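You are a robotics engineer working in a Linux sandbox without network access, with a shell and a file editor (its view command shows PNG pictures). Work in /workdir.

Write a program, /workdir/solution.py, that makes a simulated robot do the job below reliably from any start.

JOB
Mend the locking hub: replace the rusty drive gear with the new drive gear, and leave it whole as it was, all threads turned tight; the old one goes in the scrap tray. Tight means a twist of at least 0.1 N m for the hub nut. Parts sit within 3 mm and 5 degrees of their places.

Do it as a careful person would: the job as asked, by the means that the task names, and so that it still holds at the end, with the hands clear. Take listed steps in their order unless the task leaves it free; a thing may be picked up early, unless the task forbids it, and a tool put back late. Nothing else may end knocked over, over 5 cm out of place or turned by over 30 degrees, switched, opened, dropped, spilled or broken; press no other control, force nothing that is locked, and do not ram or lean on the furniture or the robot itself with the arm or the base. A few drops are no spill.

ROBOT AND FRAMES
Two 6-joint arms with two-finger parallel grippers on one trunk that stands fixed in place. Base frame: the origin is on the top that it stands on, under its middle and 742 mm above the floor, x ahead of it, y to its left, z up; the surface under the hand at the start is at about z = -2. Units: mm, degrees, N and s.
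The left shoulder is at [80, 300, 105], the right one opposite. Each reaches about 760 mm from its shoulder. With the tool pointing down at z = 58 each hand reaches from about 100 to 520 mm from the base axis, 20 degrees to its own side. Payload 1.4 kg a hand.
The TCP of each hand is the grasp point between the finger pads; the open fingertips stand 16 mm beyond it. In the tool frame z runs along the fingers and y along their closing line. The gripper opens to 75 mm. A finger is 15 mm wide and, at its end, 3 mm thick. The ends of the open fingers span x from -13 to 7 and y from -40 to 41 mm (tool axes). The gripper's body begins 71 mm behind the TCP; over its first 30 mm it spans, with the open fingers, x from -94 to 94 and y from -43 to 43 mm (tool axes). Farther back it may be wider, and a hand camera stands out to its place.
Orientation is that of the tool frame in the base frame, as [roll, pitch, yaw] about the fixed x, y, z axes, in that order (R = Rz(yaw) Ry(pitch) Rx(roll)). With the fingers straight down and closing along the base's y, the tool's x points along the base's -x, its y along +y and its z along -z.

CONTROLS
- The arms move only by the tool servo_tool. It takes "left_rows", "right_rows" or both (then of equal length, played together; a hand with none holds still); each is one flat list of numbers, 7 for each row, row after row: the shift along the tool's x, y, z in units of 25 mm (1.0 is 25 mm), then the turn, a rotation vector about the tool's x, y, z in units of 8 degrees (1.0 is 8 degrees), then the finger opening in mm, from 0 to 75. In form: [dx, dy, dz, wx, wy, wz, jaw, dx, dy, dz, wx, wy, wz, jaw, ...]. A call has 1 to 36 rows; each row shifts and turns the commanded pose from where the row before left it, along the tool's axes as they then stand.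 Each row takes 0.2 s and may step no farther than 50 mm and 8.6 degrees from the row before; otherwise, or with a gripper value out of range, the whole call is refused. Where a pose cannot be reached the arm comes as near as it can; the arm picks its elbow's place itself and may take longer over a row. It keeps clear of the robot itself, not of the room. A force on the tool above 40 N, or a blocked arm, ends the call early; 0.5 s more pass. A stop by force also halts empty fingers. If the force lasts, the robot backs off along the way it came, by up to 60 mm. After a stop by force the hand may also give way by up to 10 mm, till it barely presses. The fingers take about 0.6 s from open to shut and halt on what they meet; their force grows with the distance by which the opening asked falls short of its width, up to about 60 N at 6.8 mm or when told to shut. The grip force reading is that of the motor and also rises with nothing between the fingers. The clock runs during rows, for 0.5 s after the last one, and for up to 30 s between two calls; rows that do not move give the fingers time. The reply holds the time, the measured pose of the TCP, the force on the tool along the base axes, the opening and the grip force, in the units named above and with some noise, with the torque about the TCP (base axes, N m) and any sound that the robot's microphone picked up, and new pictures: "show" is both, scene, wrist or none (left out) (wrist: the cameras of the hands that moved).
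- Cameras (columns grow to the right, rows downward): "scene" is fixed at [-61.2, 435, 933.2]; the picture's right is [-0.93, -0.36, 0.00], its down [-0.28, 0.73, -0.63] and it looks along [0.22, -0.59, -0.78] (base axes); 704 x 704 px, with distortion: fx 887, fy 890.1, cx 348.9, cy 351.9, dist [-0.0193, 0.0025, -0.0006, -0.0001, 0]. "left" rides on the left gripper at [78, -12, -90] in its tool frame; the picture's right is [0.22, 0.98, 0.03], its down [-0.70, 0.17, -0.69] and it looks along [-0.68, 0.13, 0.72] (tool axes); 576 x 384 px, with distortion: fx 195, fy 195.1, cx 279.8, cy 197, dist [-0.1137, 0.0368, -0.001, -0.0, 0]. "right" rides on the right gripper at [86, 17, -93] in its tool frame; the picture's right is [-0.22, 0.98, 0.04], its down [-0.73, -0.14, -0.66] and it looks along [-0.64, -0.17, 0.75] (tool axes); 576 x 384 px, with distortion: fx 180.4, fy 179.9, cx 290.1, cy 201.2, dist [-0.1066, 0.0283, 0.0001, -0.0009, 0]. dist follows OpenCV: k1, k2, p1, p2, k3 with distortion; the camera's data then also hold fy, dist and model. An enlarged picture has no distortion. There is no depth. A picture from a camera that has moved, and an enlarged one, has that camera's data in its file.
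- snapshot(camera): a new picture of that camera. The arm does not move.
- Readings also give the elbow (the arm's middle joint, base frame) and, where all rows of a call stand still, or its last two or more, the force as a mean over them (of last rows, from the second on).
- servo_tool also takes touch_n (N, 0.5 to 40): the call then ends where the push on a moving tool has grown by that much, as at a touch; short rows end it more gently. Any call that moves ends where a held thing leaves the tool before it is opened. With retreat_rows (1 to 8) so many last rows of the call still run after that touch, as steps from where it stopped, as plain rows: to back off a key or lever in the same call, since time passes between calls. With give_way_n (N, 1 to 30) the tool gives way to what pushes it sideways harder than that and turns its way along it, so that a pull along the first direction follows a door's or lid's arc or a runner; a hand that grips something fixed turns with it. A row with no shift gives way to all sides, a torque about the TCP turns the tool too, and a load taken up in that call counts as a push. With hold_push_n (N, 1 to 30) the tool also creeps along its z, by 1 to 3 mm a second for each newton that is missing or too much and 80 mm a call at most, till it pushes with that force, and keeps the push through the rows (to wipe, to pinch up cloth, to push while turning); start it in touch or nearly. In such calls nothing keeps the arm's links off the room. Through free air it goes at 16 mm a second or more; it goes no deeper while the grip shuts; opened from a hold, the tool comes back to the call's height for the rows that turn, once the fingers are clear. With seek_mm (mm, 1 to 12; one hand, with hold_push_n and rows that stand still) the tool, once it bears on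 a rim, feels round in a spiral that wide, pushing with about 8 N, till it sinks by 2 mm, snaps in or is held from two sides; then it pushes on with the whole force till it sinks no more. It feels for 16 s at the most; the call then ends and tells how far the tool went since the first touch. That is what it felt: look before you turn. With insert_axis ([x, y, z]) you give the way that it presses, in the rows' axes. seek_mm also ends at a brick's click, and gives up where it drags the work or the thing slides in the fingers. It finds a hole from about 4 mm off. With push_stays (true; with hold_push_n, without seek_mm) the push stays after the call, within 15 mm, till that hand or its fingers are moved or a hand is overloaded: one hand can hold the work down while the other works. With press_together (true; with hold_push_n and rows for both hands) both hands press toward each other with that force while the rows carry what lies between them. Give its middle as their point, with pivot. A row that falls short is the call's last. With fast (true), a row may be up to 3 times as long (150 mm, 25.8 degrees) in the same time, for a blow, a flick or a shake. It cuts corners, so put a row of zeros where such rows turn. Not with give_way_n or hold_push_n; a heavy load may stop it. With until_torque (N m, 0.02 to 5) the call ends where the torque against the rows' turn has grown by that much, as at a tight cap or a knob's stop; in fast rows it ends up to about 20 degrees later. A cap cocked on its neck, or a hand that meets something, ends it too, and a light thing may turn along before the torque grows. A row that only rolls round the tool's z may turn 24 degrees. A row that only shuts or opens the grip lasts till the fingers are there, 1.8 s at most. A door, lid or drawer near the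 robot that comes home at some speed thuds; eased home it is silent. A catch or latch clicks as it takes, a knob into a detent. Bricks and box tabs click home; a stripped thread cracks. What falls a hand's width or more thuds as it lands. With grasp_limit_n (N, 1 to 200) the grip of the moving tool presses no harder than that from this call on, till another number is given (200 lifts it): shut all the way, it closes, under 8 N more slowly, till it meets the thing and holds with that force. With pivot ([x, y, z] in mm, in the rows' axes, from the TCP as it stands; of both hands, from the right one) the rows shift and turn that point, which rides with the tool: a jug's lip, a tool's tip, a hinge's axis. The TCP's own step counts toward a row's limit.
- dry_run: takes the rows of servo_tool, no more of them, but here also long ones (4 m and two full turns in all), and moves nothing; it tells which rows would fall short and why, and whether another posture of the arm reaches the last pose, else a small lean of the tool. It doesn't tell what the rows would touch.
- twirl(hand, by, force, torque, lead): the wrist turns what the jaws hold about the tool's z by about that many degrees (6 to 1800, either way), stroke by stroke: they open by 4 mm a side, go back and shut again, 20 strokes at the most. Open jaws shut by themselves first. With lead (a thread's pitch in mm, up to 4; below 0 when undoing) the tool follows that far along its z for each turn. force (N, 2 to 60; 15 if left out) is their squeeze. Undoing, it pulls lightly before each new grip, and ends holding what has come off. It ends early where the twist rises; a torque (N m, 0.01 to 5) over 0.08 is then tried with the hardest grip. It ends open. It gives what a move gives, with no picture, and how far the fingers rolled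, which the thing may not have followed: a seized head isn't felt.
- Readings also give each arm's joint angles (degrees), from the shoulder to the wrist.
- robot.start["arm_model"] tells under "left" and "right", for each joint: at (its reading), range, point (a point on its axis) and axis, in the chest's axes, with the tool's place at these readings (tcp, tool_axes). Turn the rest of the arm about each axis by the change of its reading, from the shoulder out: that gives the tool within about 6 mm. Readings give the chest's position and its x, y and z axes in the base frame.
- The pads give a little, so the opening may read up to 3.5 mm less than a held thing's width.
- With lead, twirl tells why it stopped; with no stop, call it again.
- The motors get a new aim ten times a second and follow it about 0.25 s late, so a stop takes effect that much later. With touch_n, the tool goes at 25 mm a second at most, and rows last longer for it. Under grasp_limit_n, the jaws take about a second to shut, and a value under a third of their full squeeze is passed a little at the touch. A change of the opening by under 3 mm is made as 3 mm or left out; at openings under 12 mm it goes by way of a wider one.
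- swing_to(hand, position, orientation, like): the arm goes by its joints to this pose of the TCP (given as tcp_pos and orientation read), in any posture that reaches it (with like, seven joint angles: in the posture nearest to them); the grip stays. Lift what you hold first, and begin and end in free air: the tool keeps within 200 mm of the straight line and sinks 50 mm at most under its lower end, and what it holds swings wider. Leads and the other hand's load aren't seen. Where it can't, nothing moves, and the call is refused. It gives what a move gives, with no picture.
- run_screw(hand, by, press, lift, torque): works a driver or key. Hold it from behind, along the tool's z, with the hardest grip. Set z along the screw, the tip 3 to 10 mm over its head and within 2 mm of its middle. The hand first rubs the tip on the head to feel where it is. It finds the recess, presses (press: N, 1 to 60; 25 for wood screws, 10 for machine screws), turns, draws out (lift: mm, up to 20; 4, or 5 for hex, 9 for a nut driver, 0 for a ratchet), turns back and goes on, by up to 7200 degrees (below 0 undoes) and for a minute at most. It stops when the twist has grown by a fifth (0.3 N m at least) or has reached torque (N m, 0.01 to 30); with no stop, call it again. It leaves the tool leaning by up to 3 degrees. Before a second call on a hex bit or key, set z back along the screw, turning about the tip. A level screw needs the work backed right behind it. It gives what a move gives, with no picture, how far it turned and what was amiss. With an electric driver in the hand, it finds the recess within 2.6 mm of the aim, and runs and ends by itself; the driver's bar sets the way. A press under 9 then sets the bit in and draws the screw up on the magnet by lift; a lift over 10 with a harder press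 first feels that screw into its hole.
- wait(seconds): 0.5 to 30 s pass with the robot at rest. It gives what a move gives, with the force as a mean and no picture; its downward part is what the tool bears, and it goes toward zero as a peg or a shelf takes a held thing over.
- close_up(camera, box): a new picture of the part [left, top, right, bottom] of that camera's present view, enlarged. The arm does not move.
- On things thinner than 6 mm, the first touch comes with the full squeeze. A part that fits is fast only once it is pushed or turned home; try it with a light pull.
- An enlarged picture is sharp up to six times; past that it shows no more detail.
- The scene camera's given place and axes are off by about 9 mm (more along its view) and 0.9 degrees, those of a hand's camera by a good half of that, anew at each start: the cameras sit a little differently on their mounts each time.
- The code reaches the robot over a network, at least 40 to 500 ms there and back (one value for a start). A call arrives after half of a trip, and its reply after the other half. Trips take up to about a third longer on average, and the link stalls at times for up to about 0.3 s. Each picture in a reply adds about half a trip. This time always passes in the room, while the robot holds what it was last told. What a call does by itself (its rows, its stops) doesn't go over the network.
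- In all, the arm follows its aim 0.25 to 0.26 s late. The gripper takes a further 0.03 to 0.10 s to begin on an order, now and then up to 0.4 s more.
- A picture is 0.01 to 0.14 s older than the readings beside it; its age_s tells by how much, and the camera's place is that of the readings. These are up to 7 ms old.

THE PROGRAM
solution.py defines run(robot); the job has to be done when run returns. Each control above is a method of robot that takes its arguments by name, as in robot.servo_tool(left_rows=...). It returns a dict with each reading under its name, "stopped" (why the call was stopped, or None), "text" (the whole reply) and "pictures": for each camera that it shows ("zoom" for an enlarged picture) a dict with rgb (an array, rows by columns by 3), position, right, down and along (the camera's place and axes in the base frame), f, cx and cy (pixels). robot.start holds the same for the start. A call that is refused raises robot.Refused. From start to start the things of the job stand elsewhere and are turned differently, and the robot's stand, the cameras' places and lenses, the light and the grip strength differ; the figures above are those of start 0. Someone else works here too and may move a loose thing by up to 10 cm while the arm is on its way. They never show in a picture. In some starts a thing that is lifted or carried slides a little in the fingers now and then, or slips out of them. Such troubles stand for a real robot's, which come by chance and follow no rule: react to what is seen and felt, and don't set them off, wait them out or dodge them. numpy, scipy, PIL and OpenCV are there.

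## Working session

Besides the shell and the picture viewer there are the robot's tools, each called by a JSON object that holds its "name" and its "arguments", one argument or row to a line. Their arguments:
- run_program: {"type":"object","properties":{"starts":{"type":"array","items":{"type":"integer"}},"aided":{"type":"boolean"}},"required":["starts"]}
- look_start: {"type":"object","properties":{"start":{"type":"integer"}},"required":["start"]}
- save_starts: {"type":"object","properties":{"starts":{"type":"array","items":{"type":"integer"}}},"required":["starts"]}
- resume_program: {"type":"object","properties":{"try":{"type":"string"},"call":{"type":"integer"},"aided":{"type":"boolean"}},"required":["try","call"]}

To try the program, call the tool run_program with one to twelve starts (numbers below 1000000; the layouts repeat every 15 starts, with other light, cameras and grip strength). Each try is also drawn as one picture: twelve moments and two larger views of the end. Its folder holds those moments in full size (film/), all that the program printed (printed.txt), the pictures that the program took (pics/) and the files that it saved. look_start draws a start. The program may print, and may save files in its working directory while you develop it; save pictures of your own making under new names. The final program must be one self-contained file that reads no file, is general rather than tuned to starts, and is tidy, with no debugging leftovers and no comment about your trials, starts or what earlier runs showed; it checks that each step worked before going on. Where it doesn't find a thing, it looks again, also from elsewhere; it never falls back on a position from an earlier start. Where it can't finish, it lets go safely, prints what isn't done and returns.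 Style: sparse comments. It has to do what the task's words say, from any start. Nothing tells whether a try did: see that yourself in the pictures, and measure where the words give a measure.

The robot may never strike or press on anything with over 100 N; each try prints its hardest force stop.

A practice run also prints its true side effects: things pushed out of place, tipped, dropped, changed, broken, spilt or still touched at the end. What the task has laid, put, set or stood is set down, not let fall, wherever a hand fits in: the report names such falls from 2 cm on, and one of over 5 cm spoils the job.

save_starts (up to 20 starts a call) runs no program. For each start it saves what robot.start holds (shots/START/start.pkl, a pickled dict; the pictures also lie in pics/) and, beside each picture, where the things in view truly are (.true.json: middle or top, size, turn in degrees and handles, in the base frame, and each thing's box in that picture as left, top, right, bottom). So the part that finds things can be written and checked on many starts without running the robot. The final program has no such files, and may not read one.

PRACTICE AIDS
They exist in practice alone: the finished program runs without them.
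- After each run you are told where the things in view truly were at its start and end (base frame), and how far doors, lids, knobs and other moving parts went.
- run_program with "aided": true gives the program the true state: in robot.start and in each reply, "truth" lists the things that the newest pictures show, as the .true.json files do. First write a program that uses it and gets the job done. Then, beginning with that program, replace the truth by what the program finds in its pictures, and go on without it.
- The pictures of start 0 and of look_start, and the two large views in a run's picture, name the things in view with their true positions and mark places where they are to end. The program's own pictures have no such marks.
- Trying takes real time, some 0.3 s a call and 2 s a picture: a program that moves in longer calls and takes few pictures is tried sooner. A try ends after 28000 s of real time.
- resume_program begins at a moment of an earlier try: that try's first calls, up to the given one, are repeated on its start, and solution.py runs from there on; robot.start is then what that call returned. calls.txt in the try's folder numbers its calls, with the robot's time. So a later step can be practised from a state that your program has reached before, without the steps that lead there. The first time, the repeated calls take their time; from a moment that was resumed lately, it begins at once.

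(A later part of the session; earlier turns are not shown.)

```bash
cd /workdir/dev; cat src/b_models.py; cat src/c_arm.py
```

```text
# Sizes of the hub and its parts at scale 1. Each frame has its origin under the thing's middle.
STUD_CIRCLE, STUD_TOP, STUD_ANGLES = 37., 117.2, (0, 120, 240)
BODY_TOP, GEAR_SEAT, SPRING_SEAT, SHAFT_TOP, CAP_TOP = 53., 54.8, 78.2, 93.4, 103.
NUT_HEIGHT, PITCH, THREAD_TOP = 11., 1.25, 112.5


def finger_edges(eye, jaw):
    outer = [[5.55, 24.2, -50.9], [5.75, 14, -26.9], [5.6, 7.77, -11.73], [5.62, 3, 15]]
    tip = [[6.38, 2.3, 14.66], [6.38, 1.1, 14.66]]
    back = [[5.6, 0, 15.3], [-5.17, 0, 15.4], [-17.3, 0, 1.9], [-31.1, .96, -13.3], [-44.9, 1.88, -28.6]]
    front = [[5.6, 0, 15.3], [5.6, 0, 2], [5.6, 2.28, -35]]
    parts = []
    for side in (1, -1):
        E = np.vstack([stroke(outer, 10), stroke(tip, 4), stroke(back if side * eye[1] < jaw / 2 else front, 8)])
        E[:, 1] += jaw / 2
        parts.append(E * [1, side, 1, side, 1, side])
    return mark(np.vstack(parts), DARK)


def finger_hulls(jaw):
    tip = [[6, 0, 15.5], [6, 3, 15.5], [-5.5, 0, 15.5], [6, 8, -12], [6, .5, -12], [-30, .5, -12]]
    root = [[6, 8, -12], [6, .5, -12], [-30, .5, -12], [6, 25, -52], [6, 25, -71], [6, 2, -71], [-80, 2, -71]]
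    hulls = [(np.array(h) + [0, jaw / 2, 0]) * [1, side, 1] for h in (tip, root) for side in (1, -1)]
    return hulls + [np.array([[x, y, z] for x in (-80, -10) for y in (-70, 70) for z in (-55, -100)])]


def hand_balls(jaw):
    back = stroke([[-4.6, 1, 15], [-17, 1, 1.5], [-44, 3, -29], [-70, 5, -58]], 5)[:, :3]
    front = stroke([[4.6, 2, 15], [4.6, 6.8, -12], [4.6, 23, -51], [-60, 23, -66]], 5)[:, :3]
    side = stroke([[-4, 2, 15], [-14, 6, -12], [-30, 21, -51]], 4)[:, :3]
    finger = np.insert(np.vstack([[[4.6, 1.5, 14.5], [-4.2, 1.5, 14.5]], back, front, side]), 3, 1, axis=1)
    body = [[x, y, -91, 22] for x in (-72, -44, -16) for y in (-24, 24)]
    body += [[20, 0, -90, 16], [50, 0, -90, 16], [-44, 0, -135, 40], [-44, 0, -180, 40]]
    return np.vstack([(finger + [0, jaw / 2, 0, 0]) * [1, way, 1, 1] for way in (1, -1)] + [body])


def hub_edges(eye, capped=True, dial=False):
    plate = outline(lambda r, z: polygon(r, z, 4, 25), [(93.5, 0), (95, 1.4), (95, 4.4), (93.5, 5.9)], eye)
    flange = outline(lambda r, z: ring(r, z, 80), [(80.4, 6), (81.9, 7.4), (81.9, 16.5), (80.4, 18)], eye)
    parts = [mark(plate, BLUE), mark(flange * BACKWARDS, BLUE), mark(ring(48, 52.45, 40), ANY, .5)]
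    parts += [mark(polygon(4, 11.7, 6, 1, polar(115.9, a)), BRIGHT) for a in range(45, 360, 90)]
    parts += [mark(ring(4.7, 46.25, 14, polar(68, a)), BRIGHT) for a in range(30, 360, 60)]
    parts += [mark(ring(2.7, STUD_TOP, 16, polar(STUD_CIRCLE, a)), BRIGHT) for a in STUD_ANGLES]
    posts = [(0, 0, 80, 8, 16), (0, 0, 47, 18, 52.4)] + [(*polar(68, a), 6.5, 18, 44) for a in range(30, 360, 60)]
    if dial:
        parts.append(mark(ring(23.8, 104.4, 40), RED, .5))
    if capped:
        posts += [(0, 0, 32, 55, 103)] + [(0, y, 7.5, 106, 124) for y in (-12, 0, 12)]
        posts += [(*polar(STUD_CIRCLE, a), 11, 55, 114) for a in STUD_ANGLES]
    else:
        posts += [(0, 0, 24, 55, 100)] + [(*polar(STUD_CIRCLE, a), 5, 55, 114) for a in STUD_ANGLES]
    return unhidden(parts, eye, posts)


def hub_rough(eye):
    parts = [mark(polygon(95, 3, 4, 12), BLUE), mark(ring(82, 12, 36) * BACKWARDS, BLUE), mark(ring(24, 105, 24), RED)]
    return unhidden(parts, eye, [(0, 0, 47, 18, 100)])


def nut_edges(eye):
    top, posts = ring(6.32, NUT_HEIGHT, 30), [(0, 0, 8.3, 0, 1)]
    flange = mark(outline(lambda r, z: ring(r, z, 30), [(8.62, .3), (8.62, 1)], eye), GOLD)
    if eye[2] > NUT_HEIGHT:
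        parts = [mark(top), mark(ring(4.26, NUT_HEIGHT, 24) * BACKWARDS, GOLD)]
    else:
        parts = [mark(top[top[:, :2] @ eye[:2] > 0] * BACKWARDS, GOLD)]
    if eye[2] < 0:
        parts.append(mark(ring(4.26, 0, 24), ANY, .6))
    for a in range(30, 390, 60):
        corner = polar(7.48, a)
        if max(polar(1, a + side) @ (eye[:2] - corner) for side in (30, -30)) > 0:
            parts.append(mark(stroke([[*corner, 2.2], [*corner, 9.8]], 8)))
    return np.r_[unhidden([flange], eye, [(0, 0, 7.3, 2, NUT_HEIGHT)]), unhidden(parts, eye, posts)]


TUBES = polar(STUD_CIRCLE, STUD_ANGLES).T
CAP_POSTS = ([(0, 0, 29.2, .3, 48.4)] + [(*tube, 9.2, .3, 49.4) for tube in TUBES]
             + [(0, y, 4.9, 52, 66) for y in range(-10, 11, 5)])
CAP_RED = np.r_[stroke([[0, -13, 58], [0, 13, 58], [0, 13, 64], [0, -13, 64]], 6), ring(19, 52, 16)]
CAP_GREY = np.vstack([ring(r, z, n, c) for z in (6, 18, 30, 42)
                      for r, n, c in [(22, 8, (0, 0))] + [(4, 2, tube) for tube in TUBES]])


def cap_lines(eye):
    """The edges of the cap's dial, of the dial's grip and of the metal, hidden ones included."""
    grip = [outline(lambda r, z: oblong(5.9 + r, 15.95 + r, z, 8), [(0, 51), (0, 66.2), (-1.5, 67.7)], eye)]
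    grip += [stroke([[x, y, 53], [x, y, 66]], 5) for x in (-5.4, 5.4) for y in (-15.5, 15.5)
             if (eye[0] / x > 1) != (eye[1] / y > 1)]
    metal = [np.r_[ring(r, top, n, c), ring(r, 1. if eye[2] > 60 else .1, n, c), flanks(r, 2, 47, 12, eye, c)]
             for c, r, top, n in [((0, 0), 29.7, 48.7, 56)] + [(tube, 9.76, 49.7, 20) for tube in TUBES]]
    return outline(lambda r, z: ring(r, z, 50), [(23.8, 49.8), (23.8, 51.8)], eye), np.vstack(grip), np.vstack(metal)


def cap_edges(eye):
    dial, *plain = cap_lines(eye)
    if eye[2] > 60:
        plain += [ring(5.6, 49.7, 14, tube) for tube in TUBES]
    elif eye[2] < -10:
        plain += [ring(26.7, 0, 40)] + [ring(4.63, 0, 14, tube) for tube in TUBES]
    return thinned(unhidden([mark(dial, RED), mark(np.vstack(plain))], eye, CAP_POSTS), eye, 2.2)


def cap_rough(eye):
    dial, grip, metal = cap_lines(eye)
    E = unhidden([mark(np.r_[dial, skyline(grip, eye, CAP_POSTS)], RED, 2), mark(metal)], eye, CAP_POSTS)
    return np.r_[thinned(E, eye, 6), thinned(mark(skyline(metal, eye, CAP_POSTS), BLUE), eye, 8)]


def spring_edges(eye):
    turned = np.arange(-72, 1) * 22.5
    coil = np.c_[polar(18, turned + 90).T, 14.6 + 2.83 * turned / 360]
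    E, wire = stroke(coil, 3), stroke(coil, 7)[:, :3] - eye
    side = np.c_[1.55 * unit(np.cross(E[:, 3:], eye - E[:, :3])), 0 * E[:, 3:]]
    rays = unit(np.r_[E + 1.5 * side, E - 1.5 * side][:, :3] - eye)
    clear = ((wire ** 2).sum(1) - (rays @ wire.T) ** 2).min(1) > 4
    return mark(np.r_[E + side, (E - side) * BACKWARDS][clear], YELLOW)


GEAR_FACE = np.r_[star([(19.2, 2.15), (20.37, 1.13), (22.6, .41)], 21, 18, 1),
                  star([(15.55, 3.97), (13.59, 1.63)], 21, 6, 4) * BACKWARDS]
GEAR_FOOT = star([(18.93, 2.52), (23.84, 1.04)], 2.5, 18, 2)
GEAR_RIDGES = np.vstack([stroke(apply(spin(a), [[23.84, w, 3], [23.84, w, 18]]), 7)
                         for a in range(0, 360, 20) for w in (-1.04, 1.04)])


def gear_edges(eye):
    if eye[2] < 10.5:
        return gear_edges(eye * (1, -1, -1) + (0, 0, 21)) * (1, -1, -1, 1, -1, -1, 1, 1) + (0, 0, 21, 0, 0, 0, 0, 0)
    facing = lambda E: E[(unit(E[:, :2]) * unit(eye[:2] - E[:, :2])).sum(1) > .3]
    steep = np.clip((eye[2] - 21) / norm(eye) / .4, .08, 1)
    ridges = [mark(facing(GEAR_RIDGES), ANY, 1 - steep), mark(flanks(23.4, 3, 18, 12, eye), ANY, 1 - steep)]
    return np.vstack([mark(GEAR_FACE, ANY, steep), mark(facing(GEAR_FOOT), ANY, .5)] + ridges * bool(steep < 1))


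def washer_edges(eye):
    E = outline(lambda r, z: ring(r, z, 130), [(23, .3), (23, 4.2)], eye)
    return mark(E[E[:, :2] @ eye[:2] > 0])


def gear_rough(eye):
    if abs(eye[2] - 21) < .25 * norm(eye):
        return drum(23, 2, 19, BLUE)(eye)
    return mark(np.r_[ring(20.3, 21, 24), ring(14.6, 21, 20) * BACKWARDS], BLUE)


# A solid is (x, y, half length, half width, rounding, top). grips gives the width for each heading of
# the hand and high the fingertips' height there; waist is where a tumbled thing is taken, wall a ring's
# thickness, and entry the height in the hub at which the fit begins.
Kind = namedtuple("Kind", "name solids edges rough period grips high waist wall lean force entry", defaults=[None] * 10)

HUB = Kind("hub", [(0, 0, 95, 95, 0, 6), (0, 0, 0, 0, 82, 18), (0, 0, 0, 0, 48, BODY_TOP), (0, 0, 0, 0, 13, SHAFT_TOP)]
           + [(*polar(115.9, a), 0, 0, 6, 12) for a in range(45, 360, 90)]
           + [(*polar(68, a), 0, 0, 6.5, 47) for a in range(30, 360, 60)]
           + [(*polar(STUD_CIRCLE, a), 0, 0, 4, STUD_TOP) for a in STUD_ANGLES], hub_edges, hub_rough, 90)
NUT = Kind("nut", [(0, 0, 0, 0, 8.7, NUT_HEIGHT)], nut_edges, drum(8, 0, 10, GOLD), 60,
           dict.fromkeys(range(0, 360, 60), 12.6), high=4.6, waist=3, lean=0, force=40, entry=STUD_TOP)
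CAP = Kind("cap", [(0, 0, 0, 0, 30, 50), (0, 0, 0, 0, 24, 52), (0, 0, 6, 16, 0, 68)]
           + [(*polar(STUD_CIRCLE, a), 0, 0, 10, 50) for a in STUD_ANGLES], cap_edges, cap_rough, 360,
           {90: 12, 270: 12, 0: 32, 180: 32}, high=56.5, waist=62, lean=20, force=200, entry=STUD_TOP)
SPRING = Kind("spring", [(0, 0, 0, 0, 19.6, 16.4)], spring_edges, drum(19.5, 2, 14, YELLOW), 360,
              dict.fromkeys(STUD_ANGLES, 39), high=4.5, waist=8, wall=3, lean=0, force=30, entry=SHAFT_TOP)
NEW_GEAR = Kind("new gear", [(0, 0, 0, 0, 23.8, 21)], gear_edges, gear_rough, 60,
                dict.fromkeys(range(0, 360, 20), 46), high=9, waist=11.5, wall=8, lean=0, force=200, entry=SHAFT_TOP)
OLD_GEAR = NEW_GEAR._replace(name="rusty gear", rough=drum(23, 2, 20, RED))
WASHER = Kind("washer", [(0, 0, 0, 0, 23, 4.2)], washer_edges, period=0)


def tray_kind(a, b):
    walls = [(x * (a - 3), 0, 0, b - 3, 3, 31) for x in (-1, 1)] + [(0, y * (b - 3), a - 3, 0, 3, 31) for y in (-1, 1)]
    return Kind("scrap tray", [(0, 0, a, b, 0, 3)] + walls)


class Thing:
    def __init__(self, kind, pose, size=1., seat=None):
        self.kind, self.name, self.pose, self.seat = kind, kind.name, pose, seat
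        self.lost, self.stops = False, []
        self.resize(size)

    def resize(self, size):
        self.size, self.shape = size, size * np.array(self.kind.solids, float)
        x, y, a, b, r, top = self.shape.T
        self.radius, self.height = (np.hypot(x, y) + np.hypot(a, b) + r).max(), top.max()

    @property
    def at(self):
        return self.pose[:3, 3]

    @property
    def yaw(self):
        return bearing(self.pose[:2, 0])

    @property
    def middle(self):
        return apply(self.pose, (0, 0, self.height / 2))

    @property
    def top(self):
        return apply(self.pose, self.hull())[:, 2].max()

    @property
    def tumbled(self):
        return tilt(self.pose) > 9

    def model(self, **options):
        return scaled(self.kind.edges, self.size, **options)

    def spot(self, z, r=0., angle=0.):
        return self.pose @ frame(self.size * np.r_[polar(r, angle), z])

    def hull(self, margin=0.):
        return np.vstack([ring(np.hypot(a, b) + r + margin, z, 12, (x, y))[:, :3]
                          for x, y, a, b, r, top in self.shape for z in (0, top)])

    def solids(self):
        S = self.shape
        middles = apply(self.pose, np.c_[S[:, :2], S[:, 5]])
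        if self.tumbled:
            return np.array([[*self.middle[:2], 0, 0, self.radius, self.top, 0]])
        return np.c_[middles[:, :2], S[:, 2:5], middles[:, 2], np.full(len(S), self.yaw)]

    def grasps(self):
        """The tool's poses in this thing's frame for taking it, each with its width and its merit."""
        kind, tips = self.kind, (0, 0, self.kind.high * self.size)
        return [(hand(tips, a, lean) @ frame((0, 0, -TIP)), width * self.size, -width - abs(lean))
                for a, width in kind.grips.items() for lean in (kind.lean, 25, -28)]

    def rescues(self):
        """The same for a thing that has tumbled or is hemmed in: the fingers close level, from any side."""
        kind, axis, options = self.kind, self.pose[:3, 2], []
        headings = bearing(axis) + np.arange(0, 360, 30 if abs(axis[2]) > .85 else 90)
        tools = inv(self.pose) @ [hand(self.at, a, lean) for a in headings for lean in range(-36, 37, 9)]
        if kind is CAP and axis[2] < .75:
            return list(self.tube_grasps(tools))
        for grasp in frame((0, 0, kind.waist * self.size)) @ tools @ frame((0, 0, min(.4 * self.radius, 6) - TIP)):
            x, y, z = abs(grasp[:3, 1])
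            if z < .4:
                width = self.size * (12 * x + 32 * y) if kind is CAP else 2 * self.radius - 2
                merit = 2 * min(tilt(grasp), 150) + .3 * tilt(grasp) - width - 400
                options.append((grasp, width, merit))
                if kind.wall and tilt(grasp) > 160:
                    options.append((grasp @ frame((0, self.radius - kind.wall / 2, 0)), kind.wall, merit - 40))
            elif z > .9 and kind is not CAP:
                options.append((grasp, self.height, tilt(self.pose @ grasp) - 450))
        return options

    def tube_grasps(self, tools):
        """Ways to take the cap by one of its tubes, with the fingers clear of its body."""
        (r, top), width = self.shape[0, 4:], 2 * self.shape[-1, 4]
        fingers = hand_balls(width)[:, :3]
        for tube, z, roll in product(TUBES, (6, 24), (0, -18, 18, -36, 36)):
            for grasp in frame(self.size * np.r_[tube, z], (0, 0, roll)) @ tools @ frame((0, 0, 3 - TIP)):
                P, skew = apply(grasp, fingers), abs(grasp[2, 1])
                if skew < .3 and np.maximum(norm(P[:, :2], axis=1) - r, abs(P[:, 2] - top / 2) - top / 2).min() > 1:
                    yield grasp, width, 2.3 * tilt(grasp) + z - abs(roll) - 100 * skew - abs(tube @ grasp[:2, 1]) - 450

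    def lies(self, middle, tilts):
        """Poses of this thing with its middle at this point, for each tilt toward so many sides."""
        return [frame(middle, (0, 0, side)) @ frame(w=(0, -angle, 0)) @ frame((0, 0, -self.height / 2))
                for angle, sides in tilts.items() for side in np.arange(sides) * 360 / sides]

    def seats(self):
        return np.array([self.seat @ spin(a) for a in range(0, 360, self.kind.period)])


# ---------------------------------------------------------------- arms

JOINTS = [0, 1, 3, 4, 5, 6]
FLIP = frame(w=(0, 180, 0))
TIP = 15.5


class Stuck(Exception):
    pass


def hand(p, yaw, lean=0.):
    """A tool pose with the fingers down; the camera then looks along yaw. lean swings the fingers that way."""
    return frame(p, (0, 0, yaw)) @ FLIP @ frame(w=(0, -lean, 0))


def heading(T):
    return np.degrees(np.arctan2(-T[..., 0, 1], T[..., 1, 1]))


def between(A, B, pace=25., turn=7.):
    """Even steps from pose A to pose B, without A."""
    d = gap(A, B)
    n = int(np.ceil(max(norm(d[:3]) / pace, norm(d[3:]) / turn, 1e-6)))
    return [A @ step(d * i / n) for i in range(1, n + 1)]


class Camera:
    """The fixed camera; camera is its pose as far as known."""

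    def __init__(self, robot, side):
        self.robot, self.side, self.lens = robot, side, View(robot.start["pictures"][side])
        self.mount = self.lens.told

    @property
    def camera(self):
        return self.mount

    def seen(self, picture):
        view = View(picture)
        view.pose = self.camera
        return view

    def look(self):
        return self.seen(self.robot.snapshot(camera=self.side)["pictures"][self.side])

    def zoom(self, points):
        """An enlarged picture that holds these points, as far as they are in view."""
        box = self.lens.box(apply(inv(self.camera), points))
        return self.seen(self.robot.close_up(camera=self.side, box=box)["pictures"]["zoom"]) if box else self.look()


class Arm(Camera):
    """One arm with its camera, and a model of where the tool truly is for what the motors read."""

    # Expected size of the joints' offsets, of their sag and of the mounting's shift and turn.
    SLACK = np.array([2, 1, 1.2, 2, 2.5, 3.5, .5, .5, .5, 2, 2, 2, .15, .15, .5])
    # How far each joint trails its aim.
    FRICTION = np.array([.22, .38, .43, .3, .25, .35])

    def __init__(self, robot, side):
        super().__init__(robot, side)
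        model, chest = robot.start["arm_model"][side], np.array(robot.start["chest position"])
        self.zero, self.limits = np.array(model["at"])[JOINTS], np.array(model["range"])[JOINTS]
        self.points, axes = np.array(model["point"])[JOINTS] + chest, np.array(model["axis"])[JOINTS]
        self.axes = axes / norm(axes, axis=1, keepdims=True)
        self.twists = np.zeros((6, 4, 4))
        self.twists[:, :3, :3] = np.cross(np.eye(3), self.axes[:, None])
        self.twists[:, :3, 3] = np.cross(self.points, self.axes)
        self.tool = frame(model["tcp"] + chest)
        self.tool[:3, :3] = Rotation.from_matrix(np.array(model["tool_axes"]).T).as_matrix()
        self.base = self.points[0, :2]
        self.errors, self.rest, self.sightings, self.barred = np.zeros(len(self.SLACK)), np.eye(4), [], []
        self.jaw, self.load, self.hold, self.width = 75., None, None, 0.
        self.take(robot.start)
        self.aim = self.meant = self.q
        self.mount = inv(self.read) @ self.lens.told

    def take(self, reply):
        get = lambda name: np.array(reply[f"{self.side}_{name}"], float)
        self.read = frame(get("tcp_pos"))
        self.read[:3, :3] = Rotation.from_euler("xyz", get("orientation"), degrees=True).as_matrix()
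        self.q = self.solve(self.read, get("joint angles")[JOINTS])[0]
        self.opening, self.force, self.torque = float(get("opening")), get("contact_force"), get("torque")
        return reply

    def chain(self, q):
        """The tool's pose and a point on and the direction of each joint's axis; q may be a stack."""
        a = np.radians(q - self.zero)[..., None, None]
        links = np.eye(4) + np.sin(a) * self.twists + (1 - np.cos(a)) * (self.twists @ self.twists)
        for i in range(1, 6):
            links[..., i, :, :] = links[..., i - 1, :, :] @ links[..., i, :, :]
        turned = lambda v: (links[..., :3, :3] @ v[..., None])[..., 0]
        return links[..., 5, :, :] @ self.tool, turned(self.points) + links[..., :3, 3], turned(self.axes)

    def solve(self, goal, q):
        for _ in range(30):
            T, points, axes = self.chain(q)
            turn = np.cross(T[..., :3, :3], goal[..., :3, :3], axis=-2).sum(-1) / 2
            miss = np.concatenate([goal[..., :3, 3] - T[..., :3, 3], 200 * turn], -1)
            if abs(miss).max() < .005:
                break
            J = np.concatenate([np.cross(axes, T[..., None, :3, 3] - points), 200 * axes], -1)
            change = np.degrees(np.linalg.solve(J @ J.swapaxes(-1, -2) + 25 * np.eye(6), J @ miss[..., None])[..., 0])
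            q = q + change / np.maximum(1, abs(change).max(-1, keepdims=True) / 25)
        return q, norm(miss, axis=-1) < .1

    def offsets(self, q, errors):
        _, points, axes = self.chain(q)
        arms = (points[..., 5:, :] + points[..., [2, 3, 5], :]) / 2 - points[..., 1:4, :]
        offsets = errors[:6] + 0 * q
        offsets[..., 1:4] -= errors[6:9] * np.cross(axes[..., 1:4, :], arms)[..., 2] / 200
        return offsets

    def truly(self, q, errors):
        return step(errors[9:15]) @ self.chain(q + self.offsets(q, errors))[0]

    def pose_at(self, q):
        return self.truly(q, self.errors) @ self.rest

    @property
    def pose(self):
        return self.pose_at(self.q)

    @property
    def camera(self):
        return self.pose @ self.mount

    def joints_for(self, goal, spare=1.5):
        """The readings that truly put the tool at goal (may be a stack), and whether they are in range."""
        goal = inv(step(self.errors[9:15])) @ np.asarray(goal) @ inv(self.rest)
        out = bearing(np.moveaxis(goal[..., :2, 3] - self.base, -1, 0))
        q = np.array([0, 10, 100, 70, 90, 0.]) + 0 * out[..., None]
        q[..., 0], q[..., 5] = out * self.axes[0, 2], wrap(heading(goal) - out) * np.sign(self.axes[5, 2])
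        bent, solved = self.solve(goal, q)
        q = bent - self.offsets(bent - self.offsets(bent, self.errors), self.errors)
        return q, solved & ((q > self.limits[:, 0] + spare) & (q < self.limits[:, 1] - spare)).all(-1)

    def above(self, pose, rise):
        """The pose raised by so much, or by as much as the arm can."""
        poses = [raised(pose, dz) for dz in np.linspace(0, rise, 25)]
        return poses[max(0, np.cumprod(self.joints_for(poses, spare=0)[1]).sum() - 1)]

    def follow(self, path, start=None, **options):
        """Runs through joint angles, each aimed ahead by what friction holds back."""
        q = self.q if start is None else start
        lead, aim, rows = self.aim - q, self.chain(self.aim)[0], []
        for onward in path:
            way, q = onward - q, onward
            ease = np.where((way * lead > 0) & (abs(lead) > self.FRICTION), 2, .6)
            lead = lead + (np.sign(way) * self.FRICTION - lead) * np.minimum(1, abs(way) / ease)
            for ahead in between(aim, self.chain(q + lead)[0], 48, 25 if options.get("fast") else 8.4):
                rows.append(gap(aim, ahead))
                aim = ahead
        far, self.meant, self.aim = abs(q - self.q) > 2, q, q + lead
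        stopped = self.play(rows + [np.zeros(6)], **options)
        if norm(self.force) < 3.5 and norm(self.torque) < .15:
            log("   #miss", (self.q - self.meant) * far, np.round(lead / self.FRICTION, 1) * far)
            lead = self.aim - self.q + .3 * far * (self.q - self.meant)
            self.aim = self.q + np.clip(lead, -self.FRICTION - 1.5, self.FRICTION + 1.5)
        return stopped

    def play(self, rows, **options):
        """Tells whether the rows ended early for a harmless reason."""
        for i in range(0, len(rows), 36):
            flat = [float(x) for row in rows[i:i + 36] for x in (*row[:3] / 25, *row[3:] / 8, self.jaw)]
            reply = self.take(self.robot.servo_tool(**{f"{self.side}_rows": flat}, **options))
            barred = "the robot's body" in reply["text"]
            self.barred += [self.meant] * barred
            if reply["stopped"] or "out of reach" in reply["text"]:
                self.aim = self.meant = self.q
            slipped = "left the tool" in reply["text"]
            if self.load:
                thing, self.load.pose = self.load, self.pose @ self.hold
                if slipped or self.opening < self.width - 7:
                    self.load, thing.lost = None, True
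                    raise Stuck(f"the {thing.name} slipped out of the fingers")
            if barred:
                raise Stuck("the arm would meet the robot's body")
            if reply["stopped"] and not slipped and "torque" not in reply["stopped"]:
                raise Stuck(reply["stopped"])
            if self.aim is self.q:
                return bool(reply["stopped"])
        return False

    def move(self, *goals, pace=25., turn=7., start=None, **options):
        """Leads the tool along straight lines through true poses."""
        poses = [self.pose_at(self.q if start is None else start)]
        for goal in goals:
            poses += between(poses[-1], goal, pace, turn)
        path, fine = self.joints_for(poses[1:], spare=-1)
        if not fine.all():
            raise Stuck("a place is out of the arm's reach")
        return self.follow(path, start, **options)

    def press(self, *goals, pace=2.5, **options):
        """Moves the aim on from where it was; the soft joints give about 1 N for each mm held back."""
        return self.move(*goals, pace=pace, start=self.meant, **options)

    def settle(self, goal, within=.5, tries=3):
        for _ in range(tries):
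            miss = gap(self.pose, goal)
            if norm(miss[:3]) > within or norm(miss[3:]) > .5 + within / 2:
                self.move(goal, pace=10)

    def relax(self):
        poses = [self.chain(self.aim)[0]]
        poses += between(poses[0], self.read, 5)
        self.aim = self.meant = self.q.copy()
        self.play([gap(*pair) for pair in zip(poses, poses[1:])])

    def grip(self, jaw, force=200):
        self.jaw = float(np.clip(jaw, 0, 75))
        self.play([np.zeros(6)], grasp_limit_n=force)

    def let_go(self, by=12):
        self.load = None
        self.grip(self.opening + by)

    def seen(self, picture):
        view = super().seen(picture)
        for hull in finger_hulls(self.opening):
            view.cover(apply(inv(self.mount), hull))
        return view

    def finger_shot(self):
        half = self.opening / 2
        corners = [[x, side * y, z] for x, y, z in ((14, half, 25), (7, half + 18, -45)) for side in (1, -1)]
        view = self.zoom(apply(self.pose, corners))
        view.pose, view.open[:] = inv(self.read) @ view.told, 1
        return view, lambda eye: finger_edges(eye, 2 * half)

    def elbow_room(self, q):
        """How far a stack of postures is from folding onto the arm's own foot, or from any that was refused."""
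        wrist = self.chain(q)[0] @ (-30, 0, -100, 1)
        refused = [3 * (abs(q - barred).max(1) - 8) for barred in self.barred]
        return np.min([norm(wrist[:, :2] - self.base, axis=1) - 134, *refused], 0)

    def balls(self, q, jaw=None):
        """Balls (x, y, z, r) that cover the hand and the forearm at a stack of joint angles."""
        balls = np.vstack([hand_balls(self.opening if jaw is None else jaw), [*self.mount[:3, 3], 26]])
        points = self.chain(q)[1]
        along = np.linspace(0, 1, 6)[:, None]
        links = np.concatenate([points[:, 2:3] + along * (points[:, 3:4] - points[:, 2:3]), points[:, 4:5]], 1)
        return np.concatenate([carried(self.pose_at(q), balls), np.insert(links, 3, 38, axis=2)], 1)
```

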